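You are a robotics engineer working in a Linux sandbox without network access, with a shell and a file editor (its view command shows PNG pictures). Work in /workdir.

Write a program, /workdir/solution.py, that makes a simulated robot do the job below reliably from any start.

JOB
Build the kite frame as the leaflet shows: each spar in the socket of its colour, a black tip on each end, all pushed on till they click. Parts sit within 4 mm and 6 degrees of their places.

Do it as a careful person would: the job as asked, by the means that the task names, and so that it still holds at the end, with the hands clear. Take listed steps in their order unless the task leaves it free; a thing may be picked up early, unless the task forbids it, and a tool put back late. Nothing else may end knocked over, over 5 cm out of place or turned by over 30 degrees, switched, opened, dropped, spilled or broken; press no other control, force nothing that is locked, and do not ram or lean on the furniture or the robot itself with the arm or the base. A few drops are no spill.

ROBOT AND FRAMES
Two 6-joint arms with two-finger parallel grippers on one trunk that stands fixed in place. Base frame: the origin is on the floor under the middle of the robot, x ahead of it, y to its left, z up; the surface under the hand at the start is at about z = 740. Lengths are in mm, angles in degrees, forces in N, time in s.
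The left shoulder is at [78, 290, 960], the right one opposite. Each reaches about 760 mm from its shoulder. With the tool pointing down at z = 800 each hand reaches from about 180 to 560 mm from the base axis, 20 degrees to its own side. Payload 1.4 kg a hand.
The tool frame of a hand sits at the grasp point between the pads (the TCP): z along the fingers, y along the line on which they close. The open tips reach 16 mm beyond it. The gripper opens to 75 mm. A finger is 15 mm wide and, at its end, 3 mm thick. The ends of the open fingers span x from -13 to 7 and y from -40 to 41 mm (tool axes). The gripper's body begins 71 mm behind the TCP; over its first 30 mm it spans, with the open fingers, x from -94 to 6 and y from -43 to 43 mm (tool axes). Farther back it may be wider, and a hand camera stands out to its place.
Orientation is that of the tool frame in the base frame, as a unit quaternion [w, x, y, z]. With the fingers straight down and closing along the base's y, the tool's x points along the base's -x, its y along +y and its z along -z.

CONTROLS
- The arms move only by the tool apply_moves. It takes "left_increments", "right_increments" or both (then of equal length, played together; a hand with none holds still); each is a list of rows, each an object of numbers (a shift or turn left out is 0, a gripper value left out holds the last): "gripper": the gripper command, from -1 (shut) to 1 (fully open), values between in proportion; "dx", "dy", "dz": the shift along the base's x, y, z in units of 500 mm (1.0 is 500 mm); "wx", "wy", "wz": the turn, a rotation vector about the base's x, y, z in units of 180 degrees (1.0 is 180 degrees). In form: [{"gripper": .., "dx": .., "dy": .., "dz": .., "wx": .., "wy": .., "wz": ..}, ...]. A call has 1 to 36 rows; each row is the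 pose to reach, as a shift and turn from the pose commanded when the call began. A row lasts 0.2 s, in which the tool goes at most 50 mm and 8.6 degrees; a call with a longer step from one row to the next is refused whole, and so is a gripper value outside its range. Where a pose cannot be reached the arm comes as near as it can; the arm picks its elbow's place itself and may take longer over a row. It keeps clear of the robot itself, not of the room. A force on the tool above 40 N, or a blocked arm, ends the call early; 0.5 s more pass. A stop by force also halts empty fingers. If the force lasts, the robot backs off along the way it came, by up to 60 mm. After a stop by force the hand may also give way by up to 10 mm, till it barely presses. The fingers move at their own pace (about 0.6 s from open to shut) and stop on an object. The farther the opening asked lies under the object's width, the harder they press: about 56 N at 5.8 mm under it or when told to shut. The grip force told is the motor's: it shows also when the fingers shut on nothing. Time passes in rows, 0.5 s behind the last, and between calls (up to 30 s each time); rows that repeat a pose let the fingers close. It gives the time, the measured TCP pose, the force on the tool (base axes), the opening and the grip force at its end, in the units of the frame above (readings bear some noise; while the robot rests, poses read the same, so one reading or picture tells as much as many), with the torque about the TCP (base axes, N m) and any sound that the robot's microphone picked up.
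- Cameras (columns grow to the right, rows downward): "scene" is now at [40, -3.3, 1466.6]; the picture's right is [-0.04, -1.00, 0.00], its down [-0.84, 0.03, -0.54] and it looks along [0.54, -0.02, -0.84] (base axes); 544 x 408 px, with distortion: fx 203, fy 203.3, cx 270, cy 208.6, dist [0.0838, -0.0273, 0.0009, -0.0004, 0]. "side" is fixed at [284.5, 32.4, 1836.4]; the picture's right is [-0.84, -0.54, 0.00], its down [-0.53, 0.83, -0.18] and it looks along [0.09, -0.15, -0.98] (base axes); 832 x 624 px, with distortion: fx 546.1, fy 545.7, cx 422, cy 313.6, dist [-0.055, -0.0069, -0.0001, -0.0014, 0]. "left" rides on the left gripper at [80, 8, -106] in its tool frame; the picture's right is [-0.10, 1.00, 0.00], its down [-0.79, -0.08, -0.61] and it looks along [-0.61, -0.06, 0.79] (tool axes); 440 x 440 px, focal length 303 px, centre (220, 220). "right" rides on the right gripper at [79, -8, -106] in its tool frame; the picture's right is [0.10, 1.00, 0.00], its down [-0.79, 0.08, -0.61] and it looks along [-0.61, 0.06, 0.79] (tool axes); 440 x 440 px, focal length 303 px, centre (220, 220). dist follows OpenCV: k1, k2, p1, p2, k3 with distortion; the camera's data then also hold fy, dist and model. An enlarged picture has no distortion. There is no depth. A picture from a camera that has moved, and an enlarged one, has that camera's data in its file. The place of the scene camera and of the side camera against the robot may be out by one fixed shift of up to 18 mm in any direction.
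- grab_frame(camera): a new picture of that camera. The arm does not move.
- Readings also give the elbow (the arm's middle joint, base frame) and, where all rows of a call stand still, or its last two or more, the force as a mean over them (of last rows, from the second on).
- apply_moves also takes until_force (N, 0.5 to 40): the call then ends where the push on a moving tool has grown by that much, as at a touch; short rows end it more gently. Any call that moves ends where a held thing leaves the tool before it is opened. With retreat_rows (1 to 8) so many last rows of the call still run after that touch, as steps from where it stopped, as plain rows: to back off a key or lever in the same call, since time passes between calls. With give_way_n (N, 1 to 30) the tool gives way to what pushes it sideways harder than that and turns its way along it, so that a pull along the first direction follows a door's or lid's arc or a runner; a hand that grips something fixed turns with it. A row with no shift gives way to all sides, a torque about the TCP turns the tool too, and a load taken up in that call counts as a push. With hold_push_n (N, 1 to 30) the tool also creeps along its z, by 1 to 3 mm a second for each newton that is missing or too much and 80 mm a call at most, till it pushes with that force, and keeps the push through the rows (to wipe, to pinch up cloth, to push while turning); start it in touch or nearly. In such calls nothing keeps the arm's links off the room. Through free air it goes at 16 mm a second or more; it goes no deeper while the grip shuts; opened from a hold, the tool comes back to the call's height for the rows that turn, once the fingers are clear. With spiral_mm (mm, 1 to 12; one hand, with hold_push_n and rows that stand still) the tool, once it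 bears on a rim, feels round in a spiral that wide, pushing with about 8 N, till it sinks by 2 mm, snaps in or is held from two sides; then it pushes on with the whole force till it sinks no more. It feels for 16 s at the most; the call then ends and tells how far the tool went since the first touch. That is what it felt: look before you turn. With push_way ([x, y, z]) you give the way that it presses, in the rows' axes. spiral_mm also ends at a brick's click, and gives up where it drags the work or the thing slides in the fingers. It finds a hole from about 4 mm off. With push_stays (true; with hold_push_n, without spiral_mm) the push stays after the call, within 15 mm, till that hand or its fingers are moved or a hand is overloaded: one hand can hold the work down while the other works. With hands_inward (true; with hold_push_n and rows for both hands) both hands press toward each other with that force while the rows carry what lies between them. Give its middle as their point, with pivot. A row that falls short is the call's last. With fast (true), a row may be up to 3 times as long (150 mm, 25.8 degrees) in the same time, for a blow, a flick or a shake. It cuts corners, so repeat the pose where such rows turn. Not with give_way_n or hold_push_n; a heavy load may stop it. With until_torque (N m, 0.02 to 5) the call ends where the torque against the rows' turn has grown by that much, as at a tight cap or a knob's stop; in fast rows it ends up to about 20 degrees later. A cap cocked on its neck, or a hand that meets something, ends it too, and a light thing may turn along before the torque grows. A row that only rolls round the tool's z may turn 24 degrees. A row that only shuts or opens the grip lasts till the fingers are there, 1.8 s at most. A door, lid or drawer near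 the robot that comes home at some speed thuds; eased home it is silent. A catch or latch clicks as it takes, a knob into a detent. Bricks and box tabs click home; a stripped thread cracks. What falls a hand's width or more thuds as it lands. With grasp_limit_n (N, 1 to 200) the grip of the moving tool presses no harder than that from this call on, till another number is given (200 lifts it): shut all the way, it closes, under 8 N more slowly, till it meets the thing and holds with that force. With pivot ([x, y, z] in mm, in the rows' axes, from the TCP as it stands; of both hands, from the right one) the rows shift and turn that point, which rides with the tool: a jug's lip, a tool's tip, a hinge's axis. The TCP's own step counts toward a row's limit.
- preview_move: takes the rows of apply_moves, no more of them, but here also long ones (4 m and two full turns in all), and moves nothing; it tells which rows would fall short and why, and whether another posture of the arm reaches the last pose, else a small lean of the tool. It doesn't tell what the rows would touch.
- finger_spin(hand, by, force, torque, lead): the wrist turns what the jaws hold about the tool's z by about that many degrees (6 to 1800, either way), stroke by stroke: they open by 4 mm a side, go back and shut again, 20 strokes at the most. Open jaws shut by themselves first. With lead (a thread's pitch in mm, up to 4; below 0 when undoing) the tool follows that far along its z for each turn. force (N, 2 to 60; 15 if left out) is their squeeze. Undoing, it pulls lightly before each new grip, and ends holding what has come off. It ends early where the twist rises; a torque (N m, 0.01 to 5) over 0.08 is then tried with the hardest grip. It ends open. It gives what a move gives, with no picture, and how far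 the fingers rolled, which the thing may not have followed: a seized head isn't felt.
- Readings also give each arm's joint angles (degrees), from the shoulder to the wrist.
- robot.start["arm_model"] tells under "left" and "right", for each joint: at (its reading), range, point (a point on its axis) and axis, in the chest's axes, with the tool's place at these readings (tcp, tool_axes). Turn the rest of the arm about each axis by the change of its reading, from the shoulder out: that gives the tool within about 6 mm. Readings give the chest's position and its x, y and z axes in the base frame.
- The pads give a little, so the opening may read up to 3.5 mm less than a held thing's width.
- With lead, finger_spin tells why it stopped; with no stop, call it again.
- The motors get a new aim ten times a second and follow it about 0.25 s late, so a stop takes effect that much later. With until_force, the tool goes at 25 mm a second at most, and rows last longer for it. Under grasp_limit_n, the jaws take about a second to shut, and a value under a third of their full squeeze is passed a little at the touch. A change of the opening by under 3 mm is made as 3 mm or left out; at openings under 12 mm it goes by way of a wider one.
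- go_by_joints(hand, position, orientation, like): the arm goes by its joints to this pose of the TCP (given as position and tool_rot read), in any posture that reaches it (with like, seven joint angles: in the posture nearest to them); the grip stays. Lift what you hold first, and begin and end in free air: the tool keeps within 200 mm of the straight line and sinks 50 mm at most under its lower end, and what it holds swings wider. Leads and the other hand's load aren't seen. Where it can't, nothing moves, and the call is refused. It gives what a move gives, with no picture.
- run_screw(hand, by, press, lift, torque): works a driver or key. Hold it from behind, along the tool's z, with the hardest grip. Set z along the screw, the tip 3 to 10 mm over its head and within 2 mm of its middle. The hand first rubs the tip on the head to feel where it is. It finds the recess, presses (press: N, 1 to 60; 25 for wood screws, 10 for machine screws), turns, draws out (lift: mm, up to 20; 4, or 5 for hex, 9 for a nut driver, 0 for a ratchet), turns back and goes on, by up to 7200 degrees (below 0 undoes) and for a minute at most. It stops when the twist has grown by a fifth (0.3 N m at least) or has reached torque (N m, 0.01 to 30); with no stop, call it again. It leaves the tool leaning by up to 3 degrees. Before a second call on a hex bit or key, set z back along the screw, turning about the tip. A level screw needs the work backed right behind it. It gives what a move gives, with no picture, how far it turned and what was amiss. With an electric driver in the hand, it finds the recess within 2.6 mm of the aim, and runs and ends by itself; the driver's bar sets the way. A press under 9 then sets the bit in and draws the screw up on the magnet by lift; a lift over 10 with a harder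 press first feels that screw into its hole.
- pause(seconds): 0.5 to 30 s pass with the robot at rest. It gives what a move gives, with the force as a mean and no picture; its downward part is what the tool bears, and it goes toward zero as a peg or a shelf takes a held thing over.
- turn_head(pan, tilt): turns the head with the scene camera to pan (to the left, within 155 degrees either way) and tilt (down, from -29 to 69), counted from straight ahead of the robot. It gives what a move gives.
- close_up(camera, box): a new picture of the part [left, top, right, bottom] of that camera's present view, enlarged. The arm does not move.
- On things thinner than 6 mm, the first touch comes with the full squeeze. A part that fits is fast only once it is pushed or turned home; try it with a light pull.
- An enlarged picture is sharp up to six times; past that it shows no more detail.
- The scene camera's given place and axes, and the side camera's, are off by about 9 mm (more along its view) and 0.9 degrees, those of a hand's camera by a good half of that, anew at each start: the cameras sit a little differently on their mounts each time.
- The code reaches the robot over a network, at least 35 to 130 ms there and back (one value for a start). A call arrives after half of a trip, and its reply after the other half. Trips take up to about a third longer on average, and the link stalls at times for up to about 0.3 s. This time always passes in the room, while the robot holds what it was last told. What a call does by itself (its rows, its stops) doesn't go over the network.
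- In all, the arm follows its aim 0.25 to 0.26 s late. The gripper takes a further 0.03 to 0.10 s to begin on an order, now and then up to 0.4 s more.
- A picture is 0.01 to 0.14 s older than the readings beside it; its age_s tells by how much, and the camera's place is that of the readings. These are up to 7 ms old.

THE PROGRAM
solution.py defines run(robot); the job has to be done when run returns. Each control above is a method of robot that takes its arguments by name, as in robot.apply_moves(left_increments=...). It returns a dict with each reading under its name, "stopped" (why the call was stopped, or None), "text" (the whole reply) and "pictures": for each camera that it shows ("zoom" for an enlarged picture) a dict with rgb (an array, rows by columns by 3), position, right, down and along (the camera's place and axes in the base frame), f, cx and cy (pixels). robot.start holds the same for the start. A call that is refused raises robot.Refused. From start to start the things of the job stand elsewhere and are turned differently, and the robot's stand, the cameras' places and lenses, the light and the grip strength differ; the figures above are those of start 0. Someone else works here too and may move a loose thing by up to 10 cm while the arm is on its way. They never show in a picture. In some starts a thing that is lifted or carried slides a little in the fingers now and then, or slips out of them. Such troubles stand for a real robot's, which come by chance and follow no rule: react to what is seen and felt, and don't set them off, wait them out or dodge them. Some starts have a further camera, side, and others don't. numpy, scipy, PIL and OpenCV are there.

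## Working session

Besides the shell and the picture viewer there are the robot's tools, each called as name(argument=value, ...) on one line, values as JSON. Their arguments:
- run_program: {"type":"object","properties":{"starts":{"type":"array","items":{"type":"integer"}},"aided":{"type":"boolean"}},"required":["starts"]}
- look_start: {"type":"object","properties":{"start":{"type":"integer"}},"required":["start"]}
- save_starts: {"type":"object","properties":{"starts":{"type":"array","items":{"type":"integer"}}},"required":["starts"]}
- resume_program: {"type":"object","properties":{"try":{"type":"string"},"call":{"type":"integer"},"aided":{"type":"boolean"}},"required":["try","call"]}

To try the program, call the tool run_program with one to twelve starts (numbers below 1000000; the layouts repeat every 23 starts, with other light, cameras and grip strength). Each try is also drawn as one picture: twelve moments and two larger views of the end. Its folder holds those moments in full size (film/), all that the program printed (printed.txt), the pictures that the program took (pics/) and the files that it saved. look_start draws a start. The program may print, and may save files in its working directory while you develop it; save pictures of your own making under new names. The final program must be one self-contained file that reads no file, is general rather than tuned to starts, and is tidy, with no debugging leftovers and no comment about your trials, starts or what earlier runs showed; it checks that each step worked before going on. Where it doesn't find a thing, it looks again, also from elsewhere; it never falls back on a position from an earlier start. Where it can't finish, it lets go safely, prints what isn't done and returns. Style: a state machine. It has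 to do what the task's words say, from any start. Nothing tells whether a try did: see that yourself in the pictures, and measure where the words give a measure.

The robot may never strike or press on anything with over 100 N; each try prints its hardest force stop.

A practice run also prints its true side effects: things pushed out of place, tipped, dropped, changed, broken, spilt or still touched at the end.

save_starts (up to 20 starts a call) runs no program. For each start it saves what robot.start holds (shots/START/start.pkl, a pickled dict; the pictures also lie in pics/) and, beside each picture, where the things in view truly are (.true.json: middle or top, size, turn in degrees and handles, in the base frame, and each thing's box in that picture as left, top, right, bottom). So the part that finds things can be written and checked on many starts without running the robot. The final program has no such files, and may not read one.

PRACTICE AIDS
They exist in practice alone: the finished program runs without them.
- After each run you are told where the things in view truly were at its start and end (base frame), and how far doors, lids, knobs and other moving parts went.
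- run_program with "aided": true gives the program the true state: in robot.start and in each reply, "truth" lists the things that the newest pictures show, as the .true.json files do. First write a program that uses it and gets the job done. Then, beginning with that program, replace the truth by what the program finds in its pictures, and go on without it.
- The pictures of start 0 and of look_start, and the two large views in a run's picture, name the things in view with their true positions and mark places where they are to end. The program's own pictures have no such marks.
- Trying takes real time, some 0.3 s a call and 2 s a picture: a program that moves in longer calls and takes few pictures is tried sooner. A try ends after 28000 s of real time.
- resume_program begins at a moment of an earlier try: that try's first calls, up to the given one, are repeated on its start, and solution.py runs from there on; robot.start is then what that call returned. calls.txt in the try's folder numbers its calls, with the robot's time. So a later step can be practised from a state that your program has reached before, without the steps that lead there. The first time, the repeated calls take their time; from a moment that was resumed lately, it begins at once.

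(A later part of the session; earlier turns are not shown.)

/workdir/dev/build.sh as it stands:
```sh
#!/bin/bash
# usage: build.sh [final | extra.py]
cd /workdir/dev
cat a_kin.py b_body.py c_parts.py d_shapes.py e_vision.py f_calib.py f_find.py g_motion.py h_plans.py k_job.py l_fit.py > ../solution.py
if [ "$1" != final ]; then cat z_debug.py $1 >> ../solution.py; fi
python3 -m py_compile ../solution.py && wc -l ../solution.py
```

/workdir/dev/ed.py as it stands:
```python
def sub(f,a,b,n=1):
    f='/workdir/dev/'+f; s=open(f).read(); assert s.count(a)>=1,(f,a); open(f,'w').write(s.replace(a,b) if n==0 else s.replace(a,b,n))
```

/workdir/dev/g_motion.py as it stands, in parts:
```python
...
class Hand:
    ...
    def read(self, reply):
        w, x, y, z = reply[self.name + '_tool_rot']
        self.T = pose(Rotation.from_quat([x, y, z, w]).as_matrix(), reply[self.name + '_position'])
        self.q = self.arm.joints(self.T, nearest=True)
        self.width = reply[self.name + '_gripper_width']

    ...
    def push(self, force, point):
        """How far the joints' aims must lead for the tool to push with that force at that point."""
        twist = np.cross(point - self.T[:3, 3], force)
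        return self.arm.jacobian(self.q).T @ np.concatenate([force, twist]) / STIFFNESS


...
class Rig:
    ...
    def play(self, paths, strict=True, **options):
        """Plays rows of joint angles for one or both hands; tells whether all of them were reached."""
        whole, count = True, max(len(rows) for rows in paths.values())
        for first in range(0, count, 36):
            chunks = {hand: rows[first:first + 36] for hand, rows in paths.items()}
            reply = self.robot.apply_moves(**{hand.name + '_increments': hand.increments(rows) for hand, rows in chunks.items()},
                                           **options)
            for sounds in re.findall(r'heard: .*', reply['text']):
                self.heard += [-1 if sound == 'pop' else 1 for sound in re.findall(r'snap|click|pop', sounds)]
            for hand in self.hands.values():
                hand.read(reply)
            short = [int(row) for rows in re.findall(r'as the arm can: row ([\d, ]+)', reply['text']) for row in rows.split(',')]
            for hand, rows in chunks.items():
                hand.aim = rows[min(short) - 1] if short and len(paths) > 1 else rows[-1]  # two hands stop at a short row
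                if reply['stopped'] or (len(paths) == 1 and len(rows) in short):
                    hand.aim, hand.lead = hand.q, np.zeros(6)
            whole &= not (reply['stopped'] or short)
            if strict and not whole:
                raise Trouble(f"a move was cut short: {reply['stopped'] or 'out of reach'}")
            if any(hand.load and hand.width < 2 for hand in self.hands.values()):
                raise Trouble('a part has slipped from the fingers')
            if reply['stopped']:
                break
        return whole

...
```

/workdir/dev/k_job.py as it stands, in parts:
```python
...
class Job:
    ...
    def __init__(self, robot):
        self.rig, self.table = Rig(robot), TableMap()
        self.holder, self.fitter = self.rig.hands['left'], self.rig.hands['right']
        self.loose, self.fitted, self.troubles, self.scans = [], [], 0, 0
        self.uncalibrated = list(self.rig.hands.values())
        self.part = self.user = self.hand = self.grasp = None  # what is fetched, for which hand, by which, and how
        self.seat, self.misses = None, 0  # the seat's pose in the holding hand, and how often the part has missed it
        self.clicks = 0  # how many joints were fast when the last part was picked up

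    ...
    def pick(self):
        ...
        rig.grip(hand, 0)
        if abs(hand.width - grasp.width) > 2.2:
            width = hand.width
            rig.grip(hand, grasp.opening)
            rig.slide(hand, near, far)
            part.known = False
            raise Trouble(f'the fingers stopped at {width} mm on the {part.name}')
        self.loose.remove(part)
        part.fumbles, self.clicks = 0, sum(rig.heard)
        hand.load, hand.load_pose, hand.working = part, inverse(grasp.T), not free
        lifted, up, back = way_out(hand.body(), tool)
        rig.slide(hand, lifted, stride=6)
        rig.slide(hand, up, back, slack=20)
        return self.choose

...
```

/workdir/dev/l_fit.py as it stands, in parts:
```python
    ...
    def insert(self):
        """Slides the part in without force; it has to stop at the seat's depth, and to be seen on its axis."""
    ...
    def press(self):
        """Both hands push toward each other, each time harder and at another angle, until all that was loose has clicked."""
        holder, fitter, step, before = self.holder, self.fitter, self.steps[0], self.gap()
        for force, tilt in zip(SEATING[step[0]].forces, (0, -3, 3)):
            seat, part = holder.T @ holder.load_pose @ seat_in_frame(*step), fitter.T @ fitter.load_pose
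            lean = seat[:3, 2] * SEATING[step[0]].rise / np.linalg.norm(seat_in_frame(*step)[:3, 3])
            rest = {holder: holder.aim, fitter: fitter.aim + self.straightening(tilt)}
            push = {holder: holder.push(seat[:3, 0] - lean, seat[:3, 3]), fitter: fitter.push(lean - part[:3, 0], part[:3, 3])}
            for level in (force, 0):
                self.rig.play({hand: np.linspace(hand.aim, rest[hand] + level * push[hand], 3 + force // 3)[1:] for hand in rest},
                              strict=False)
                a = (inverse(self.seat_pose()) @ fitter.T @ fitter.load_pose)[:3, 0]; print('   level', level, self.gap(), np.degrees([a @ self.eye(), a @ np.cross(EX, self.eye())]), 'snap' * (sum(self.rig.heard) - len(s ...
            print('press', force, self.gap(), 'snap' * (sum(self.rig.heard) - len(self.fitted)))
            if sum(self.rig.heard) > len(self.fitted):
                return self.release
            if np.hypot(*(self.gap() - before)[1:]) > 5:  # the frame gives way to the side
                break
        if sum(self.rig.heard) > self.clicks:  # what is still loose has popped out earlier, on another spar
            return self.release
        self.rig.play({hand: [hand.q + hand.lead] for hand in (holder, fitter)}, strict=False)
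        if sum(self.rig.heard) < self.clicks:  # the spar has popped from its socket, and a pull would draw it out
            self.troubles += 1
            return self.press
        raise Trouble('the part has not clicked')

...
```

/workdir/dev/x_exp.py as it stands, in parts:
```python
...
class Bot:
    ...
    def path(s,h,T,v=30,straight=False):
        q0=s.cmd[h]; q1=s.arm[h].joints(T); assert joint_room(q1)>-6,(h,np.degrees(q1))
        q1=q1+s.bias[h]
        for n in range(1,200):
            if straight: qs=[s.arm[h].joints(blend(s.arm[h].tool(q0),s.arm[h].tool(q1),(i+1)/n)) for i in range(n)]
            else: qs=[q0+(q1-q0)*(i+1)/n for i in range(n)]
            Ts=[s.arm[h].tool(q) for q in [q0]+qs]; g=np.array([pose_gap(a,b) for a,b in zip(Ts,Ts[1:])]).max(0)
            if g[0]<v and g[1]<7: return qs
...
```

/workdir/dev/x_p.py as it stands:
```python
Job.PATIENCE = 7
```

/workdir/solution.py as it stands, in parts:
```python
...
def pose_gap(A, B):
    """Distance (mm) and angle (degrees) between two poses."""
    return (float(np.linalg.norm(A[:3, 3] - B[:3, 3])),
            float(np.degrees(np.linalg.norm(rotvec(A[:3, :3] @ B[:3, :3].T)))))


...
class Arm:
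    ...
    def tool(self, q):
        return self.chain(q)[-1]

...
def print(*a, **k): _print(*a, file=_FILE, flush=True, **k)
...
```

```bash
cd /workdir; cat dev/tr.sh dev/lg.sh; cat dev/z_debug.py; grep -h "blocked" runs/034_*/log.txt | cut -c1-260 | head -20; echo; grep -c "blocked" runs/033_*/log.txt runs/034_*/log.txt
```

```text
#!/bin/bash
# troubles and presses of runs
for d in /workdir/runs/$1*; do echo "== $(basename $d) $(grep -o '^\[[0-9]* t=[0-9]*' $d/log.txt | tail -1)"; 
awk '/^\[/{tag=$1} /^[a-z_]*: /{print "  ",tag,$0} />>/&&!/heard: snap.\]$/{print "  ",substr($0,1,150)} /^press /{p=p" "$2; if($0~/snap/){all=all p","; p=""}} /^pull/{if(p!=""){all=all p"(none),";p=""}} /^crossed/{c++} /closed/{k++} /^(Not done|The kite)/{print "  ",$0} END{print "   presses:",all,"crossings",c,"close_ins",k}' $d/log.txt; done
#!/bin/bash
# compact log: lg.sh RUN
cat /workdir/runs/$1*/log.txt | grep -v '^      v[0-9]* [a-z]* 0.[6789]' | grep -v '^    \(grasp\|width\|laid\|at\) \|\] plan \|\] scan\|heard: snap.\]$' | cut -c1-${2:-140}


# ---- development hooks (not part of the final program)
import pickle, time, os, traceback
np.set_printoptions(precision=1, suppress=True, linewidth=200)
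_FILE = open('log.txt', 'w'); _print = print
def print(*a, **k): _print(*a, file=_FILE, flush=True, **k)
_LOG = {'n': 0, 'tracks': [], 'views': [], 'moves': []}
_track = track
def _shape_name(s):
    return next((k for k, v in SHAPES.items() if v is s), None)
def track(view, shape, expected, spread, tilt, others=(), **k):
    fit = _track(view, shape, expected, spread, tilt, others, **k)
    if not hasattr(view, 'n'):
        view.n = len(_LOG['views'])
        _LOG['views'].append(dict(png=cv2.imencode('.png', view.rgb.astype(np.uint8))[1], T=view.T, f=view.f, centre=view.centre, tint=view.tint, call=_LOG['n'], tools=_LOG['tools']()))
    _LOG['tracks'].append(dict(view=view.n, name=_shape_name(shape), expected=expected, spread=spread, tilt=tilt, k=k, T=fit.T, support=fit.support, state=_LOG['state'],
                               others=[(_shape_name(s) or s.opening, T) for s, T in others]))
    if tilt != 17:
        print(f'      v{view.n} {_shape_name(shape)} {fit.support:.2f} d', place(inverse(expected), fit.T[:3, 3]), 'a %.1f' % angle_between(fit.T[:3, 0], expected[:3, 0]))
    return fit
_finger_shape = finger_shape
def finger_shape(opening):
    s = _finger_shape(opening); s.opening = opening; return s
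class _Robot:
    def __init__(s, r): s.r = r; s.start = r.start; s.Refused = r.Refused; s.t = 0; s.truth = None
    def __getattr__(s, name):
        def f(**k):
            r = getattr(s.r, name)(**k); _LOG['n'] += 1; s.t = r.get('time', s.t)
            s.truth = r.get('truth', s.truth)
            extra = [l for l in r['text'].split('\n') if not l.startswith(('left_', 'right_', 'time', 'chest', 'head', 'left j', 'right j')) and 'times;' not in l and 'stops so far' not in l and l.strip()]
            if (extra and name == 'apply_moves') or r.get('stopped'): print('   >>', _LOG['n'], r.get('stopped'), extra)
            return r
        return f
_play = Rig.play
def _logged_play(self, paths, *a, **k):
    rec = dict(call=_LOG['n'], state=_LOG.get('state'), rows={h.name: np.array(r) for h, r in paths.items()}, before={n: (h.aim, h.q) for n, h in self.hands.items()}); _LOG['moves'].append(rec)
    try: return _play(self, paths, *a, **k)
    finally: rec['after'] = {n: (h.aim, h.q, h.width) for n, h in self.hands.items()}
Rig.play = _logged_play
def _dump(j):
    P = lambda p: None if p is None else dict(name=p.name, T=p.T, known=p.known, laid=p.laid)
    return dict(loose=[P(p) for p in j.loose], fitted=list(j.fitted), layers=dict(j.table.layers), tints=j.rig.tints,
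                hands={n: dict(load=P(h.load), **{k: getattr(h, k) for k in ('mount', 'camera_error', 'aim', 'lead', 'opening', 'load_pose', 'working')}) for n, h in j.rig.hands.items()})
def _restore(j, d):
    if isinstance(d, str): d = pickle.load(open(__import__('glob').glob('/workdir/runs/' + d)[0], 'rb'))
    j.fitted += d['fitted']; j.rig.heard += [1] * len(d['fitted']); j.uncalibrated = []; j.table.layers.update(d['layers']); j.rig.tints = d['tints']
    def P(p):
        if p is None: return None
        q = Part(p['name'], np.zeros(3), j.fitted if p['name'] == 'cross' else []); q.T, q.known, q.laid = p['T'], p['known'], p['laid']; return q
    j.loose = [P(p) for p in d['loose']]
    for n, h in j.rig.hands.items():
        for k, v in d['hands'][n].items(): setattr(h, k, P(v) if k == 'load' else v)
def _wrap(name):
    f = getattr(Job, name)
    def g(self):
        _LOG['state'] = name; t = time.process_time()
        who = self.part.name if self.part and name in ('inspect', 'plan', 'pick') else ''
        if name != 'choose': print(f'[{_LOG["n"]} t={self.rig.robot.t:.0f}] {name} {who}', (self.part.spot if who else ''), (self.hand.name if name in ('pick', 'lay') else ''))
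        if name in ('present', 'survey', 'put_down') or (name == 'choose' and not self.fitter.load):
            pickle.dump(_dump(self), open(f'job_{_LOG["n"]}_{name}.pkl', 'wb'))
        r = f(self)
        if name in ('survey', 'scan'): print('    loose', [(p.name, p.spot.round()[:2].astype(int).tolist()) for p in self.loose])
        if name == 'calibrate': print('    errors', [h.camera_error for h in self.rig.hands.values()])
        if name == 'inspect': print('    at', self.part.spot, 'axis', self.part.T[:3, 0] * 10, 'support %.2f' % max([t['support'] for t in _LOG['tracks'][-12:]] + [0]))
        if name == 'plan' and self.grasp is not None: print('    grasp', 'working' if self.grasp is WORKING[self.part.sort] else (self.grasp.T[:3, 2] * 10, self.grasp.width), '%.1fs' % (time.process_time() - t))
        if name == 'lay': print('    laid', self.loose[-1].name, self.loose[-1].spot, self.loose[-1].T[:3, 0] * 10)
        if name == 'pick': print('    width', self.hand.width)
        return r
    g.__name__ = name; setattr(Job, name, g)
for _n in 'survey calibrate scan choose inspect plan pick put_down lay present align insert press release recover give_up finish'.split(): _wrap(_n)
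def run(robot):
    if 'left' not in robot.start.get('pictures', {}):
        old = pickle.load(open(__import__('glob').glob('/workdir/runs/' + FROM.split('/')[0] + '/start.pkl')[0], 'rb'))
        robot.start = {**old, **robot.start, 'pictures': old['pictures']}
    pickle.dump(dict(robot.start), open('start.pkl', 'wb'))
    job = Job(_Robot(robot)); _LOG['tools'] = lambda: {n: (h.T, h.width) for n, h in job.rig.hands.items()}
    try:
        if globals().get('FROM'): _restore(job, FROM); _LOG['n'] = int(FROM.split('job_')[1].split('_')[0])
        if globals().get('DEV_MAIN'): DEV_MAIN(job)
        else: job.run()
    except Exception: print(traceback.format_exc())
    finally:
        _FILE.close(); L = open('log.txt').read().split('\n'); _print(sum(' recover' in l for l in L), 'recoveries;', L[-2:][0][:150])
        pickle.dump({k: _LOG[k] for k in ('tracks', 'views', 'moves')}, open('tracks.pkl', 'wb'))
   >> 163 stopped in row 8 (right hand): the arm was blocked; the commanded pose is now the measured one ['heard: snap', 'stopped in row 8 (right hand): the arm was blocked; the commanded pose is now the measured one']
   >> 309 stopped in row 8 (left hand): the arm was blocked; the commanded pose is now the measured one ['heard: snap', 'stopped in row 8 (left hand): the arm was blocked; the commanded pose is now the measured one']
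   >> 350 stopped in row 9 (right hand): the arm was blocked; the commanded pose is now the measured one ['heard: snap', 'stopped in row 9 (right hand): the arm was blocked; the commanded pose is now the measured one']
   >> 384 stopped in row 9 (right hand): the arm was blocked; the commanded pose is now the measured one ['heard: snap', 'stopped in row 9 (right hand): the arm was blocked; the commanded pose is now the measured one']
   >> 492 stopped in row 9 (right hand): the arm was blocked; the commanded pose is now the measured one ['heard: snap', 'stopped in row 9 (right hand): the arm was blocked; the commanded pose is now the measured one']
   >> 261 stopped in row 8 (left hand): the arm was blocked; the commanded pose is now the measured one ['heard: snap', 'stopped in row 8 (left hand): the arm was blocked; the commanded pose is now the measured one']
   >> 288 stopped in row 9 (right hand): the arm was blocked; the commanded pose is now the measured one ['heard: snap', 'stopped in row 9 (right hand): the arm was blocked; the commanded pose is now the measured one']
   >> 318 stopped in row 9 (right hand): the arm was blocked; the commanded pose is now the measured one ['heard: snap', 'stopped in row 9 (right hand): the arm was blocked; the commanded pose is now the measured one']
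   >> 350 stopped in row 9 (right hand): the arm was blocked; the commanded pose is now the measured one ['heard: snap', 'stopped in row 9 (right hand): the arm was blocked; the commanded pose is now the measured one']
   >> 288 stopped in row 9 (right hand): the arm was blocked; the commanded pose is now the measured one ['heard: snap', 'stopped in row 9 (right hand): the arm was blocked; the commanded pose is now the measured one']
   >> 324 stopped in row 9 (right hand): the arm was blocked; the commanded pose is now the measured one ['heard: snap', 'stopped in row 9 (right hand): the arm was blocked; the commanded pose is now the measured one']
   >> 318 stopped in row 9 (right hand): the arm was blocked; the commanded pose is now the measured one ['heard: snap', 'stopped in row 9 (right hand): the arm was blocked; the commanded pose is now the measured one']
   >> 351 stopped in row 9 (right hand): the arm was blocked; the commanded pose is now the measured one ['heard: snap, pop', 'stopped in row 9 (right hand): the arm was blocked; the commanded pose is now the measured one']
   >> 407 stopped in row 9 (right hand): the arm was blocked; the commanded pose is now the measured one ['heard: snap', 'stopped in row 9 (right hand): the arm was blocked; the commanded pose is now the measured one']
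   >> 116 stopped in row 8 (right hand): the arm was blocked; the commanded pose is now the measured one ['heard: snap', 'stopped in row 8 (right hand): the arm was blocked; the commanded pose is now the measured one']
   >> 274 stopped in row 8 (left hand): the arm was blocked; the commanded pose is now the measured one ['heard: snap', 'stopped in row 8 (left hand): the arm was blocked; the commanded pose is now the measured one']
   >> 333 stopped in row 9 (right hand): the arm was blocked; the commanded pose is now the measured one ['heard: snap', 'stopped in row 9 (right hand): the arm was blocked; the commanded pose is now the measured one']
   >> 128 stopped in row 8 (right hand): the arm was blocked; the commanded pose is now the measured one ['heard: snap', 'stopped in row 8 (right hand): the arm was blocked; the commanded pose is now the measured one']
   >> 273 stopped in row 8 (left hand): the arm was blocked; the commanded pose is now the measured one ['heard: snap', 'stopped in row 8 (left hand): the arm was blocked; the commanded pose is now the measured one']
   >> 316 stopped in row 9 (right hand): the arm was blocked; the commanded pose is now the measured one ['heard: pop', 'stopped in row 9 (right hand): the arm was blocked; the commanded pose is now the measured one']

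runs/033_start129/log.txt:0
runs/033_start131/log.txt:0
runs/033_start134/log.txt:1
runs/033_start135/log.txt:0
runs/033_start136/log.txt:0
runs/033_start137/log.txt:0
runs/033_start138/log.txt:0
runs/033_start139/log.txt:0
runs/033_start140/log.txt:0
runs/033_start141/log.txt:0
runs/033_start142/log.txt:0
runs/033_start143/log.txt:0
runs/034_start134/log.txt:5
runs/034_start136/log.txt:0
runs/034_start143/log.txt:3
runs/034_start144/log.txt:1
runs/034_start145/log.txt:2
runs/034_start146/log.txt:3
runs/034_start147/log.txt:3
runs/034_start148/log.txt:5
runs/034_start149/log.txt:2
runs/034_start150/log.txt:2
runs/034_start151/log.txt:6
runs/034_start152/log.txt:4
```

```bash
cd /workdir; dev/lg.sh 034_start149 200 | tail -60 | cut -c1-220; grep -h -B6 -A6 "blocked" runs/033_start134/log.txt | cut -c1-200
```

```text
[380 t=747] pick tip [ 539.5 -407.5  760.4] right
      v96 tip 0.32 d [-14.1   5.4  -7.7] a 8.2
      v97 tip 0.49 d [10.3  0.5  1.4] a 5.6
[388 t=766] lay   right
[395 t=779] pick tip [ 333.5 -188.7  747. ] right
      v98 tip 0.53 d [ 3.4  5.5 -5. ] a 6.1
      v99 tip 0.49 d [3.8 1.6 0.4] a 2.9
[403 t=795] present   
      v102 tip 1.13 d [-1.3 -0.4 -1.3] a 1.9
      closed [11.5 -1.  -1. ]
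[411 t=816] align   
      v103 tip 1.09 d [-0.2  0.1 -0.4] a 2.5
      closed [ 7.2 -0.7  0.5]
      v104 tip 1.00 d [0.4 0.1 0.5] a 1.4
      closed [ 7.  -0.  -0.1]
      closed [ 7.7  0.9 -0. ]
      v106 tip 1.04 d [ 0.5  0.1 -0.9] a 1.4
[418 t=824] insert   
crossed [-9.8 -0.2  0. ]
in [-10.9  -0.6   0.2]
seen [-10.8  -0.2  -0.8]
[421 t=830] press   
   level 23 [-24.3  -0.7  -5.5] [-1.6  0.8] 
   level 0 [-11.4  -0.3  -2.8] [ 0.5 -0.6] 
press 23 [-11.4  -0.3  -2.8] 
   level 26 [-26.2   0.2  -6.6] [-4.7  1.4] 
   >> 425 None ['heard: pop']
   level 0 [ 126.4 -215.5  132.7] [ 50.4 -12.7] 
press 26 [ 126.4 -215.5  132.7] 
press: row 1 steps farther than a row can; nothing moved
[425 t=841] recover   
   >> 430 None ["left hand out of reach, approached as far as the arm can: row 5 (row 5: the arm would meet the robot's body; short by 4.0 mm and 1.0 degrees)"]
recover: a move was cut short: out of reach
[430 t=850] recover   
   >> 432 None ['heard: pop']
   >> 433 None ["left hand out of reach, approached as far as the arm can: row 1 (row 1: the arm would meet the robot's body; short by 20.0 mm and 4.0 degrees)"]
recover: a move was cut short: out of reach
[433 t=853] recover   
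   >> 436 None ["left hand out of reach, approached as far as the arm can: row 1 (row 1: the arm would meet the robot's body; short by 15.0 mm and 2.0 degrees)"]
recover: a move was cut short: out of reach
[436 t=856] recover   
   >> 439 None ["left hand out of reach, approached as far as the arm can: row 1 (row 1: the arm would meet the robot's body; short by 15.0 mm and 2.0 degrees)"]
recover: a move was cut short: out of reach
[439 t=859] recover   
   >> 442 None ["left hand out of reach, approached as far as the arm can: row 1 (row 1: the arm would meet the robot's body; short by 14.0 mm and 1.0 degrees)"]
recover: a move was cut short: out of reach
[442 t=862] recover   
   >> 445 None ["left hand out of reach, approached as far as the arm can: row 1 (row 1: the arm would meet the robot's body; short by 16.0 mm and 2.0 degrees)"]
recover: a move was cut short: out of reach
[445 t=865] give_up   
[445 t=865] recover   
   >> 448 None ["left hand out of reach, approached as far as the arm can: row 1 (row 1: the arm would meet the robot's body; short by 15.0 mm and 2.0 degrees)"]
while letting go: a move was cut short: out of reach
[448 t=868] lay   right
   >> 449 None ["left hand out of reach, approached as far as the arm can: row 3 (row 3: the arm would meet the robot's body; short by 30.0 mm and 6.0 degrees)"]
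while letting go: a move was cut short: out of reach
[449 t=869] lay   right
while letting go: there is no clear way
[452 t=870] finish   
Not done: tip of the red spar, a joint that has popped out or not been heard to click
in [-11.2   0.7   0.9]
      v136 end 0.70 d [ 0.  -0.8  1.3] a 0.6
seen [-10.7   2.4  -0.1]
[530 t=1071] press   
press 23 [-11.2   2.7  -0.7] 
press 26 [-11.2   2.9  -1. ] 
   >> 533 stopped in row 13 (left hand): the arm was blocked; the commanded pose is now the measured one ['heard: pop', 'stopped in row 13 (left hand): the arm was blocked; the commanded pose is now t
press 29 [-12.2   1.7  -1.2] 
[535 t=1087] press   
   >> 536 None ['heard: snap, snap']
press 23 [-12.5   2.4  -2.1] snap
[536 t=1091] release   
[539 t=1097] put_down   
```

```bash
cd /workdir/dev; cp l_fit.py bak/l_fit_034.py; cat > /tmp/e1.py <<'EOF'
from ed import sub
s = open('l_fit.py').read()
a = s.index("            for level in (force, 0):")
b = s.index("            print('press', force")
s = s[:a] + """            peak, count = {hand: rest[hand] + force * push[hand] for hand in rest}, 3 + force // 3
            if not self.rig.play({hand: [*np.linspace(hand.aim, peak[hand], count)[1:], *np.linspace(peak[hand], rest[hand], count)[1:]]
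                                  for hand in rest}, strict=False):
                self.rig.play({hand: np.linspace(hand.aim, rest[hand], count)[1:] for hand in rest}, strict=False)
""" + s[b:]
open('l_fit.py','w').write(s)
sub('l_fit.py', """        if sum(self.rig.heard) > self.clicks:  # what is still loose has popped out earlier, on another spar
""", """        sounds = self.rig.heard[self.earlier:]
        if sum(sounds) > 0:  # what is still loose has popped out earlier, on another spar
""")
sub('l_fit.py', "        if sum(self.rig.heard) < self.clicks:  # the spar", "        if sounds[-1:] == [-1]:  # the spar")
sub('k_job.py', "        self.clicks = 0  # how many joints were fast when the last part was picked up", "        self.earlier = 0  # how many sounds had been heard when the last part was picked up")
sub('k_job.py', "part.fumbles, self.clicks = 0, sum(rig.heard)", "part.fumbles, self.earlier = 0, len(rig.heard)")
sub('g_motion.py', """                if reply['stopped'] or (len(paths) == 1 and len(rows) in short):
""", """                astray = pose_gap(hand.arm.tool(hand.aim), hand.T)[0] > 70
                if reply['stopped'] or astray or (len(paths) == 1 and len(rows) in short):
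""")
EOF
python3 /tmp/e1.py; sed -n 120,150p l_fit.py; cat > /tmp/e2.py <<'EOF'
import pickle,glob,sys,numpy as np
sys.path.insert(0,'/workdir')
import importlib.util
spec=importlib.util.spec_from_file_location('s','/workdir/runs/033_start129/solution.py')
src=open('/workdir/runs/033_start129/solution.py').read().split('# ---- development hooks')[0]
g={}; exec(src,g)
for d in sorted(glob.glob('/workdir/runs/033_*')):
    st=pickle.load(open(d+'/start.pkl','rb')); hands={n:g['Hand'](n,st) for n in ('left','right')}
    mv=pickle.load(open(d+'/tracks.pkl','rb'))['moves']
    m=[(max(g['pose_gap'](hands[n].arm.tool(r['after'][n][0]),hands[n].arm.tool(r['after'][n][1]))[0] for n in hands),r['state']) for r in mv]
    print(d[-8:],[(round(a),b) for a,b in sorted(m)[-3:]])
EOF
OMP_NUM_THREADS=1 python3 /tmp/e2.py
```

```text
    def press(self):
        """Both hands push toward each other, each time harder and at another angle, until all that was loose has clicked."""
        holder, fitter, step, before = self.holder, self.fitter, self.steps[0], self.gap()
        for force, tilt in zip(SEATING[step[0]].forces, (0, -3, 3)):
            seat, part = holder.T @ holder.load_pose @ seat_in_frame(*step), fitter.T @ fitter.load_pose
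            lean = seat[:3, 2] * SEATING[step[0]].rise / np.linalg.norm(seat_in_frame(*step)[:3, 3])
            rest = {holder: holder.aim, fitter: fitter.aim + self.straightening(tilt)}
            push = {holder: holder.push(seat[:3, 0] - lean, seat[:3, 3]), fitter: fitter.push(lean - part[:3, 0], part[:3, 3])}
            for level in (force, 0):
                self.rig.play({hand: np.linspace(hand.aim, rest[hand] + level * push[hand], 3 + force // 3)[1:] for hand in rest},
                              strict=False)
                a = (inverse(self.seat_pose()) @ fitter.T @ fitter.load_pose)[:3, 0]; print('   level', level, self.gap(), np.degrees([a @ self.eye(), a @ np.cross(EX, self.eye())]), 'snap' * (sum(self.rig.heard) - len(self.fitted)))
            print('press', force, self.gap(), 'snap' * (sum(self.rig.heard) - len(self.fitted)))
            if sum(self.rig.heard) > len(self.fitted):
                return self.release
            if np.hypot(*(self.gap() - before)[1:]) > 5:  # the frame gives way to the side
                break
        if sum(self.rig.heard) > self.clicks:  # what is still loose has popped out earlier, on another spar
            return self.release
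        self.rig.play({hand: [hand.q + hand.lead] for hand in (holder, fitter)}, strict=False)
        if sum(self.rig.heard) < self.clicks:  # the spar has popped from its socket, and a pull would draw it out
            self.troubles += 1
            return self.press
        raise Trouble('the part has not clicked')

    def release(self):
        hand = self.fitter
        self.fitted.append(self.steps[0])
        self.troubles, self.misses, self.seat = 0, 0, None
        opening, hand.load = WORKING[hand.load.sort].opening, None
start129 [(13, 'insert'), (13, 'pick'), (13, 'pick')]
start131 [(18, 'lay'), (19, 'lay'), (27, 'lay')]
start134 [(16, 'pick'), (16, 'lay'), (21, 'lay')]
start135 [(14, 'pick'), (14, 'pick'), (14, 'pick')]
start136 [(13, 'pick'), (14, 'pick'), (14, 'pick')]
start137 [(14, 'insert'), (14, 'pick'), (16, 'insert')]
start138 [(12, 'insert'), (12, 'pick'), (15, 'pick')]
start139 [(12, 'lay'), (12, 'insert'), (15, 'insert')]
start140 [(13, 'pick'), (14, 'pick'), (14, 'pick')]
start141 [(15, 'lay'), (16, 'pick'), (17, 'lay')]
start142 [(15, 'insert'), (15, 'lay'), (16, 'lay')]
start143 [(12, 'insert'), (12, 'insert'), (14, 'insert')]Traceback (most recent call last):
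  File "/tmp/e1.py", line 1, in <module>
    from ed import sub
ModuleNotFoundError: No module named 'ed'
```

```bash
cd /workdir/dev; PYTHONPATH=. python3 /tmp/e1.py; sed -n 120,146p l_fit.py; ./build.sh x_p.py
```

```text
    def press(self):
        """Both hands push toward each other, each time harder and at another angle, until all that was loose has clicked."""
        holder, fitter, step, before = self.holder, self.fitter, self.steps[0], self.gap()
        for force, tilt in zip(SEATING[step[0]].forces, (0, -3, 3)):
            seat, part = holder.T @ holder.load_pose @ seat_in_frame(*step), fitter.T @ fitter.load_pose
            lean = seat[:3, 2] * SEATING[step[0]].rise / np.linalg.norm(seat_in_frame(*step)[:3, 3])
            rest = {holder: holder.aim, fitter: fitter.aim + self.straightening(tilt)}
            push = {holder: holder.push(seat[:3, 0] - lean, seat[:3, 3]), fitter: fitter.push(lean - part[:3, 0], part[:3, 3])}
            peak, count = {hand: rest[hand] + force * push[hand] for hand in rest}, 3 + force // 3
            if not self.rig.play({hand: [*np.linspace(hand.aim, peak[hand], count)[1:], *np.linspace(peak[hand], rest[hand], count)[1:]]
                                  for hand in rest}, strict=False):
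                self.rig.play({hand: np.linspace(hand.aim, rest[hand], count)[1:] for hand in rest}, strict=False)
            print('press', force, self.gap(), 'snap' * (sum(self.rig.heard) - len(self.fitted)))
            if sum(self.rig.heard) > len(self.fitted):
                return self.release
            if np.hypot(*(self.gap() - before)[1:]) > 5:  # the frame gives way to the side
                break
        sounds = self.rig.heard[self.earlier:]
        if sum(sounds) > 0:  # what is still loose has popped out earlier, on another spar
            return self.release
        self.rig.play({hand: [hand.q + hand.lead] for hand in (holder, fitter)}, strict=False)
        if sounds[-1:] == [-1]:  # the spar has popped from its socket, and a pull would draw it out
            self.troubles += 1
            return self.press
        raise Trouble('the part has not clicked')

1769 ../solution.py
```

```bash
cd /workdir/dev; PYTHONPATH=. python3 - <<'EOF'
from ed import sub
sub('l_fit.py', "self.rig.play({hand: [hand.q + hand.lead] for hand in (holder, fitter)}, strict=False)", "self.rig.play({hand: np.linspace(hand.aim, hand.q + hand.lead, 4)[1:] for hand in (holder, fitter)}, strict=False)")
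EOF
./build.sh x_p.py
```

```text
1769 ../solution.py
```

run_program(starts=[148,149,153,154,155,156,157,158,159,160,161,162])

```text
start 148: the program ran to its end; ended at 868 s after 446 calls; force stops 0; side effects: none; picture: runs/035_start148/film.png
truly, at the start (base frame, mm): centre cross middle [575.0, 227.0, 757.0], turned 154.0 degrees; yellow spar middle [565.0, -273.0, 759.0], turned -80.0 degrees; spar tip middle [446.0, 203.0, 761.0], turned 8.0 degrees; blue spar middle [569.0, -238.0, 759.0], turned -80.0 degrees; spar tip middle [482.0, -410.0, 761.0], turned 14.0 degrees; red spar middle [563.0, -204.0, 759.0], turned -80.0 degrees; spar tip middle [489.0, 209.0, 761.0], turned 8.0 degrees; green spar middle [580.0, -305.0, 759.0], turned -80.0 degrees; spar tip middle [525.0, -399.0, 761.0], turned 14.0 degrees; tip board middle [467.0, 205.0, 748.0], turned -82.0 degrees; tip board middle [503.0, -405.0, 748.0], turned -75.0 degrees; spar rest middle [562.0, -256.0, 750.0], turned -80.0 degrees
truly, at the end (base frame, mm): centre cross middle [323.0, 220.0, 757.0], turned 28.0 degrees; yellow spar middle [257.0, 186.0, 748.0], turned -63.0 degrees; spar tip middle [552.0, 340.0, 747.0], turned -62.0 degrees; blue spar middle [444.0, 284.0, 748.0], turned 118.0 degrees; spar tip middle [406.0, 63.0, 748.0], turned -152.0 degrees; red spar middle [278.0, 306.0, 748.0], turned -152.0 degrees; spar tip middle [205.0, 159.0, 748.0], turned 118.0 degrees; green spar middle [368.0, 135.0, 748.0], turned -153.0 degrees; spar tip middle [240.0, 378.0, 748.0], turned 28.0 degrees; tip board middle [502.0, -406.0, 748.0], turned -76.0 degrees; tip board middle [467.0, 205.0, 748.0], turned -82.0 degrees; spar rest middle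 [563.0, -258.0, 750.0], turned -80.0 degrees
0 recoveries; The kite frame is built.

start 149: the program ran to its end; ended at 843 s after 420 calls; force stops 0; side effects: none; picture: runs/035_start149/film.png
truly, at the start (base frame, mm): centre cross middle [502.0, 298.0, 757.0], turned 21.0 degrees; yellow spar middle [547.0, -195.0, 759.0], turned -94.0 degrees; spar tip middle [508.0, 403.0, 761.0], turned -20.0 degrees; blue spar middle [558.0, -162.0, 759.0], turned -94.0 degrees; spar tip middle [504.0, -389.0, 761.0], turned -32.0 degrees; red spar middle [560.0, -128.0, 759.0], turned -94.0 degrees; spar tip middle [550.0, 388.0, 761.0], turned -20.0 degrees; green spar middle [553.0, -230.0, 759.0], turned -94.0 degrees; spar tip middle [542.0, -413.0, 761.0], turned -32.0 degrees; tip board middle [522.0, -401.0, 748.0], turned -122.0 degrees; tip board middle [528.0, 395.0, 748.0], turned -110.0 degrees; spar rest middle [548.0, -178.0, 750.0], turned -94.0 degrees
truly, at the end (base frame, mm): centre cross middle [426.0, 82.0, 757.0], turned -122.0 degrees; yellow spar middle [466.0, 145.0, 748.0], turned 147.0 degrees; spar tip middle [497.0, 195.0, 748.0], turned -32.0 degrees; blue spar middle [354.0, -34.0, 748.0], turned -32.0 degrees; spar tip middle [276.0, 177.0, 748.0], turned 58.0 degrees; red spar middle [508.0, 30.0, 748.0], turned 58.0 degrees; spar tip middle [289.0, -137.0, 747.0], turned 148.0 degrees; green spar middle [345.0, 133.0, 748.0], turned 58.0 degrees; spar tip middle [577.0, -13.0, 748.0], turned -122.0 degrees; tip board middle [522.0, -398.0, 748.0], turned -122.0 degrees; tip board middle [528.0, 398.0, 748.0], turned -108.0 degrees; spar rest middle [547.0, -175.0, 750.0], turned -94.0 degrees
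0 recoveries; The kite frame is built.

start 153: the program ran to its end; ended at 844 s after 437 calls; force stops 0; side effects: none; picture: runs/035_start153/film.png
truly, at the start (base frame, mm): centre cross middle [555.0, 190.0, 757.0], turned 7.0 degrees; yellow spar middle [398.0, -215.0, 759.0], turned -86.0 degrees; spar tip middle [540.0, 363.0, 761.0], turned 8.0 degrees; blue spar middle [405.0, -181.0, 759.0], turned -86.0 degrees; spar tip middle [596.0, -385.0, 761.0], turned -23.0 degrees; red spar middle [403.0, -147.0, 759.0], turned -86.0 degrees; spar tip middle [583.0, 369.0, 761.0], turned 8.0 degrees; green spar middle [409.0, -249.0, 759.0], turned -86.0 degrees; spar tip middle [637.0, -402.0, 761.0], turned -23.0 degrees; spar rest middle [397.0, -198.0, 750.0], turned -86.0 degrees; tip board middle [561.0, 365.0, 748.0], turned -82.0 degrees
truly, at the end (base frame, mm): centre cross middle [384.0, 318.0, 757.0], turned -30.0 degrees; yellow spar middle [320.0, 356.0, 748.0], turned -120.0 degrees; spar tip middle [269.0, 386.0, 748.0], turned 60.0 degrees; blue spar middle [502.0, 249.0, 748.0], turned 60.0 degrees; spar tip middle [294.0, 165.0, 748.0], turned 150.0 degrees; red spar middle [433.0, 402.0, 748.0], turned 150.0 degrees; spar tip middle [607.0, 188.0, 747.0], turned -120.0 degrees; green spar middle [335.0, 235.0, 748.0], turned 149.0 degrees; spar tip middle [474.0, 472.0, 748.0], turned -30.0 degrees; spar rest middle [398.0, -209.0, 750.0], turned -86.0 degrees; tip board middle [560.0, 366.0, 748.0], turned -81.0 degrees; tip board middle [614.0, -395.0, 748.0], turned -113.0 degrees
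0 recoveries; The kite frame is built.

start 154: the program ran to its end; ended at 915 s after 458 calls; force stops 0; side effects: none; picture: runs/035_start154/film.png
truly, at the start (base frame, mm): centre cross middle [462.0, 163.0, 757.0], turned 68.0 degrees; yellow spar middle [595.0, -27.0, 759.0], turned -113.0 degrees; spar tip middle [634.0, 449.0, 761.0], turned -39.0 degrees; blue spar middle [616.0, 1.0, 759.0], turned -113.0 degrees; spar tip middle [460.0, -305.0, 761.0], turned 32.0 degrees; red spar middle [630.0, 32.0, 759.0], turned -113.0 degrees; spar tip middle [668.0, 422.0, 761.0], turned -39.0 degrees; green spar middle [590.0, -61.0, 759.0], turned -113.0 degrees; spar tip middle [497.0, -282.0, 761.0], turned 32.0 degrees; tip board middle [478.0, -295.0, 748.0], turned -58.0 degrees
truly, at the end (base frame, mm): centre cross middle [423.0, 278.0, 757.0], turned 87.0 degrees; yellow spar middle [418.0, 204.0, 748.0], turned 177.0 degrees; spar tip middle [437.0, 536.0, 747.0], turned -4.0 degrees; blue spar middle [430.0, 415.0, 748.0], turned 177.0 degrees; spar tip middle [601.0, 268.0, 748.0], turned -93.0 degrees; red spar middle [326.0, 284.0, 748.0], turned -93.0 degrees; spar tip middle [415.0, 145.0, 748.0], turned 177.0 degrees; green spar middle [519.0, 273.0, 748.0], turned -93.0 degrees; spar tip middle [245.0, 288.0, 748.0], turned 87.0 degrees; tip board middle [478.0, -296.0, 748.0], turned -58.0 degrees
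1 recoveries; The kite frame is built.

start 155: the program ran to its end; ended at 864 s after 460 calls; force stops 0; side effects: none; picture: runs/035_start155/film.png
truly, at the start (base frame, mm): centre cross middle [452.0, -98.0, 757.0], turned -39.0 degrees; yellow spar middle [470.0, -261.0, 759.0], turned -81.0 degrees; spar tip middle [464.0, 256.0, 761.0], turned 14.0 degrees; blue spar middle [473.0, -226.0, 759.0], turned -81.0 degrees; spar tip middle [428.0, -400.0, 761.0], turned -31.0 degrees; red spar middle [468.0, -192.0, 759.0], turned -81.0 degrees; spar tip middle [507.0, 267.0, 761.0], turned 14.0 degrees; green spar middle [483.0, -293.0, 759.0], turned -81.0 degrees; spar tip middle [466.0, -422.0, 761.0], turned -31.0 degrees; tip board middle [446.0, -411.0, 748.0], turned -120.0 degrees; tip board middle [485.0, 260.0, 748.0], turned -76.0 degrees; spar rest middle [467.0, -243.0, 750.0], turned -81.0 degrees
truly, at the end (base frame, mm): centre cross middle [385.0, 94.0, 757.0], turned 13.0 degrees; yellow spar middle [312.0, 77.0, 748.0], turned -77.0 degrees; spar tip middle [636.0, 154.0, 747.0], turned -76.0 degrees; blue spar middle [517.0, 126.0, 748.0], turned 104.0 degrees; spar tip middle [426.0, -79.0, 748.0], turned 13.0 degrees; red spar middle [362.0, 188.0, 748.0], turned -166.0 degrees; spar tip middle [255.0, 63.0, 748.0], turned 103.0 degrees; green spar middle [407.0, 0.0, 748.0], turned -167.0 degrees; spar tip middle [343.0, 267.0, 748.0], turned 13.0 degrees; tip board middle [448.0, -408.0, 748.0], turned -122.0 degrees; spar rest middle [466.0, -237.0, 750.0], turned -81.0 degrees; tip board middle [484.0, 258.0, 748.0], turned -76.0 degrees
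0 recoveries; The kite frame is built.

start 156: the program ran to its end; ended at 937 s after 485 calls; force stops 0; side effects: none; picture: runs/035_start156/film.png
truly, at the start (base frame, mm): centre cross middle [552.0, 150.0, 757.0], turned 127.0 degrees; yellow spar middle [621.0, -234.0, 759.0], turned -99.0 degrees; spar tip middle [526.0, 371.0, 761.0], turned 9.0 degrees; blue spar middle [635.0, -202.0, 759.0], turned -99.0 degrees; spar tip middle [607.0, -354.0, 761.0], turned 7.0 degrees; red spar middle [641.0, -168.0, 759.0], turned -99.0 degrees; spar tip middle [569.0, 378.0, 761.0], turned 9.0 degrees; green spar middle [624.0, -269.0, 759.0], turned -99.0 degrees; spar tip middle [651.0, -349.0, 761.0], turned 7.0 degrees; tip board middle [547.0, 374.0, 748.0], turned -80.0 degrees; tip board middle [628.0, -353.0, 748.0], turned -83.0 degrees
truly, at the end (base frame, mm): centre cross middle [443.0, 139.0, 757.0], turned 30.0 degrees; yellow spar middle [379.0, 102.0, 748.0], turned -60.0 degrees; spar tip middle [327.0, 73.0, 748.0], turned 120.0 degrees; blue spar middle [562.0, 207.0, 748.0], turned 120.0 degrees; spar tip middle [531.0, -16.0, 748.0], turned -150.0 degrees; red spar middle [395.0, 223.0, 748.0], turned -150.0 degrees; spar tip middle [667.0, 267.0, 747.0], turned -60.0 degrees; green spar middle [491.0, 55.0, 748.0], turned 30.0 degrees; spar tip middle [355.0, 294.0, 748.0], turned 30.0 degrees; tip board middle [545.0, 374.0, 748.0], turned -80.0 degrees; tip board middle [627.0, -352.0, 748.0], turned -84.0 degrees
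1 recoveries; The kite frame is built.

start 157: the program ran to its end; ended at 1019 s after 528 calls; force stops 0; side effects: none; picture: runs/035_start157/film.png
truly, at the start (base frame, mm): centre cross middle [495.0, 170.0, 757.0], turned 162.0 degrees; yellow spar middle [662.0, -8.0, 759.0], turned -57.0 degrees; spar tip middle [528.0, 429.0, 761.0], turned -23.0 degrees; blue spar middle [651.0, 25.0, 759.0], turned -57.0 degrees; spar tip middle [485.0, -151.0, 761.0], turned 6.0 degrees; red spar middle [632.0, 54.0, 759.0], turned -57.0 degrees; spar tip middle [569.0, 412.0, 761.0], turned -23.0 degrees; green spar middle [688.0, -32.0, 759.0], turned -57.0 degrees; spar tip middle [529.0, -147.0, 761.0], turned 6.0 degrees; tip board middle [547.0, 420.0, 748.0], turned -113.0 degrees; tip board middle [506.0, -150.0, 748.0], turned -84.0 degrees
truly, at the end (base frame, mm): centre cross middle [446.0, 239.0, 757.0], turned 19.0 degrees; yellow spar middle [376.0, 215.0, 748.0], turned -71.0 degrees; spar tip middle [320.0, 195.0, 748.0], turned 109.0 degrees; blue spar middle [575.0, 284.0, 748.0], turned 110.0 degrees; spar tip middle [504.0, 71.0, 748.0], turned -161.0 degrees; red spar middle [414.0, 330.0, 748.0], turned -161.0 degrees; spar tip middle [690.0, 324.0, 747.0], turned -71.0 degrees; green spar middle [478.0, 148.0, 748.0], turned -161.0 degrees; spar tip middle [387.0, 407.0, 748.0], turned 19.0 degrees; tip board middle [547.0, 421.0, 748.0], turned -111.0 degrees; tip board middle [506.0, -154.0, 748.0], turned -84.0 degrees
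2 recoveries; The kite frame is built.

start 158: the program ran to its end; ended at 884 s after 451 calls; force stops 0; side effects: none; picture: runs/035_start158/film.png
truly, at the start (base frame, mm): centre cross middle [515.0, 474.0, 757.0], turned -88.0 degrees; yellow spar middle [467.0, -176.0, 759.0], turned -97.0 degrees; spar tip middle [617.0, 298.0, 761.0], turned 10.0 degrees; blue spar middle [480.0, -143.0, 759.0], turned -97.0 degrees; spar tip middle [621.0, -328.0, 761.0], turned 34.0 degrees; red spar middle [485.0, -110.0, 759.0], turned -97.0 degrees; spar tip middle [660.0, 305.0, 761.0], turned 10.0 degrees; green spar middle [472.0, -211.0, 759.0], turned -97.0 degrees; spar tip middle [658.0, -304.0, 761.0], turned 34.0 degrees; tip board middle [638.0, 300.0, 748.0], turned -80.0 degrees; spar rest middle [469.0, -158.0, 750.0], turned -97.0 degrees; tip board middle [639.0, -317.0, 748.0], turned -56.0 degrees
truly, at the end (base frame, mm): centre cross middle [402.0, 275.0, 757.0], turned -28.0 degrees; yellow spar middle [337.0, 311.0, 748.0], turned -119.0 degrees; spar tip middle [629.0, 152.0, 747.0], turned -118.0 degrees; blue spar middle [522.0, 210.0, 748.0], turned 62.0 degrees; spar tip middle [317.0, 119.0, 748.0], turned 152.0 degrees; red spar middle [448.0, 360.0, 748.0], turned 152.0 degrees; spar tip middle [285.0, 339.0, 748.0], turned 62.0 degrees; green spar middle [356.0, 190.0, 748.0], turned 151.0 degrees; spar tip middle [487.0, 432.0, 748.0], turned -29.0 degrees; spar rest middle [468.0, -171.0, 750.0], turned -98.0 degrees; tip board middle [639.0, -318.0, 748.0], turned -56.0 degrees; tip board middle [636.0, 304.0, 748.0], turned -79.0 degrees
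0 recoveries; The kite frame is built.

start 159: the program ran to its end; ended at 913 s after 453 calls; force stops 0; side effects: none; picture: runs/035_start159/film.png
truly, at the start (base frame, mm): centre cross middle [464.0, 189.0, 757.0], turned -97.0 degrees; yellow spar middle [514.0, -116.0, 759.0], turned -57.0 degrees; spar tip middle [641.0, 338.0, 761.0], turned 36.0 degrees; blue spar middle [503.0, -83.0, 759.0], turned -57.0 degrees; spar tip middle [579.0, -328.0, 761.0], turned 10.0 degrees; red spar middle [484.0, -54.0, 759.0], turned -57.0 degrees; spar tip middle [677.0, 363.0, 761.0], turned 36.0 degrees; green spar middle [540.0, -140.0, 759.0], turned -57.0 degrees; spar tip middle [623.0, -320.0, 761.0], turned 10.0 degrees; tip board middle [600.0, -325.0, 748.0], turned -80.0 degrees; tip board middle [659.0, 349.0, 748.0], turned -54.0 degrees; spar rest middle [504.0, -101.0, 750.0], turned -57.0 degrees
truly, at the end (base frame, mm): centre cross middle [405.0, 215.0, 757.0], turned -33.0 degrees; yellow spar middle [343.0, 256.0, 748.0], turned -123.0 degrees; spar tip middle [621.0, 74.0, 747.0], turned -123.0 degrees; blue spar middle [519.0, 141.0, 748.0], turned 57.0 degrees; spar tip middle [308.0, 66.0, 748.0], turned 147.0 degrees; red spar middle [457.0, 296.0, 748.0], turned 147.0 degrees; spar tip middle [293.0, 288.0, 748.0], turned 57.0 degrees; green spar middle [352.0, 134.0, 748.0], turned 147.0 degrees; spar tip middle [502.0, 365.0, 748.0], turned -33.0 degrees; tip board middle [600.0, -324.0, 748.0], turned -79.0 degrees; spar rest middle [504.0, -102.0, 750.0], turned -56.0 degrees
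0 recoveries; The kite frame is built.

start 160: the program ran to its end; ended at 850 s after 448 calls; force stops 0; side effects: none; picture: runs/035_start160/film.png
truly, at the start (base frame, mm): centre cross middle [557.0, 133.0, 757.0], turned 84.0 degrees; yellow spar middle [578.0, -227.0, 759.0], turned -114.0 degrees; spar tip middle [505.0, 346.0, 761.0], turned -23.0 degrees; blue spar middle [600.0, -200.0, 759.0], turned -114.0 degrees; spar tip middle [651.0, -443.0, 761.0], turned -12.0 degrees; red spar middle [613.0, -169.0, 759.0], turned -114.0 degrees; spar tip middle [545.0, 329.0, 761.0], turned -23.0 degrees; green spar middle [572.0, -262.0, 759.0], turned -114.0 degrees; spar tip middle [694.0, -452.0, 761.0], turned -12.0 degrees; tip board middle [524.0, 337.0, 748.0], turned -113.0 degrees
truly, at the end (base frame, mm): centre cross middle [464.0, 178.0, 757.0], turned 29.0 degrees; yellow spar middle [399.0, 141.0, 748.0], turned -61.0 degrees; spar tip middle [689.0, 304.0, 747.0], turned -61.0 degrees; blue spar middle [583.0, 244.0, 748.0], turned 120.0 degrees; spar tip middle [551.0, 22.0, 748.0], turned -151.0 degrees; red spar middle [417.0, 262.0, 748.0], turned -151.0 degrees; spar tip middle [347.0, 113.0, 748.0], turned 119.0 degrees; green spar middle [511.0, 93.0, 748.0], turned -151.0 degrees; spar tip middle [377.0, 333.0, 748.0], turned 29.0 degrees; tip board middle [523.0, 337.0, 748.0], turned -113.0 degrees; spar rest middle [582.0, -214.0, 750.0], turned -114.0 degrees
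0 recoveries; The kite frame is built.

start 161: the program ran to its end; ended at 874 s after 447 calls; force stops 0; side effects: none; picture: runs/035_start161/film.png
truly, at the start (base frame, mm): centre cross middle [531.0, 52.0, 757.0], turned 156.0 degrees; yellow spar middle [510.0, -218.0, 759.0], turned -123.0 degrees; spar tip middle [385.0, 340.0, 761.0], turned 12.0 degrees; blue spar middle [536.0, -194.0, 759.0], turned -123.0 degrees; spar tip middle [405.0, -394.0, 761.0], turned 22.0 degrees; red spar middle [554.0, -166.0, 759.0], turned -123.0 degrees; spar tip middle [428.0, 350.0, 761.0], turned 12.0 degrees; green spar middle [499.0, -252.0, 759.0], turned -123.0 degrees; spar tip middle [445.0, -378.0, 761.0], turned 22.0 degrees; tip board middle [406.0, 344.0, 748.0], turned -77.0 degrees; tip board middle [425.0, -387.0, 748.0], turned -68.0 degrees; spar rest middle [520.0, -203.0, 750.0], turned -123.0 degrees
truly, at the end (base frame, mm): centre cross middle [425.0, 122.0, 757.0], turned 43.0 degrees; yellow spar middle [371.0, 71.0, 748.0], turned -47.0 degrees; spar tip middle [328.0, 31.0, 748.0], turned 133.0 degrees; blue spar middle [525.0, 215.0, 748.0], turned 133.0 degrees; spar tip middle [547.0, -8.0, 748.0], turned -137.0 degrees; red spar middle [359.0, 192.0, 748.0], turned -137.0 degrees; spar tip middle [614.0, 298.0, 747.0], turned -47.0 degrees; green spar middle [491.0, 51.0, 748.0], turned -137.0 degrees; spar tip middle [303.0, 252.0, 748.0], turned 43.0 degrees; tip board middle [405.0, 345.0, 748.0], turned -77.0 degrees; tip board middle [425.0, -388.0, 748.0], turned -68.0 degrees; spar rest middle [516.0, -209.0, 750.0], turned -123.0 degrees
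0 recoveries; The kite frame is built.

start 162: the program ran to its end; ended at 825 s after 426 calls; force stops 0; side effects: none; picture: runs/035_start162/film.png
truly, at the start (base frame, mm): centre cross middle [412.0, 388.0, 757.0], turned 82.0 degrees; yellow spar middle [426.0, -213.0, 759.0], turned -85.0 degrees; spar tip middle [550.0, 265.0, 761.0], turned -28.0 degrees; blue spar middle [433.0, -178.0, 759.0], turned -85.0 degrees; spar tip middle [387.0, -389.0, 761.0], turned 34.0 degrees; red spar middle [430.0, -144.0, 759.0], turned -85.0 degrees; spar tip middle [589.0, 244.0, 761.0], turned -28.0 degrees; green spar middle [438.0, -246.0, 759.0], turned -85.0 degrees; spar tip middle [424.0, -365.0, 761.0], turned 34.0 degrees; tip board middle [405.0, -378.0, 748.0], turned -56.0 degrees; spar rest middle [425.0, -195.0, 750.0], turned -85.0 degrees
truly, at the end (base frame, mm): centre cross middle [384.0, 320.0, 757.0], turned 13.0 degrees; yellow spar middle [312.0, 304.0, 748.0], turned -78.0 degrees; spar tip middle [636.0, 376.0, 747.0], turned -77.0 degrees; blue spar middle [517.0, 350.0, 748.0], turned 103.0 degrees; spar tip middle [345.0, 494.0, 748.0], turned 13.0 degrees; red spar middle [363.0, 414.0, 748.0], turned -167.0 degrees; spar tip middle [254.0, 291.0, 748.0], turned 103.0 degrees; green spar middle [405.0, 225.0, 748.0], turned -168.0 degrees; spar tip middle [423.0, 146.0, 748.0], turned -167.0 degrees; tip board middle [407.0, -380.0, 748.0], turned -55.0 degrees; spar rest middle [426.0, -212.0, 750.0], turned -84.0 degrees; tip board middle [568.0, 253.0, 748.0], turned -117.0 degrees
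0 recoveries; The kite frame is built.
```

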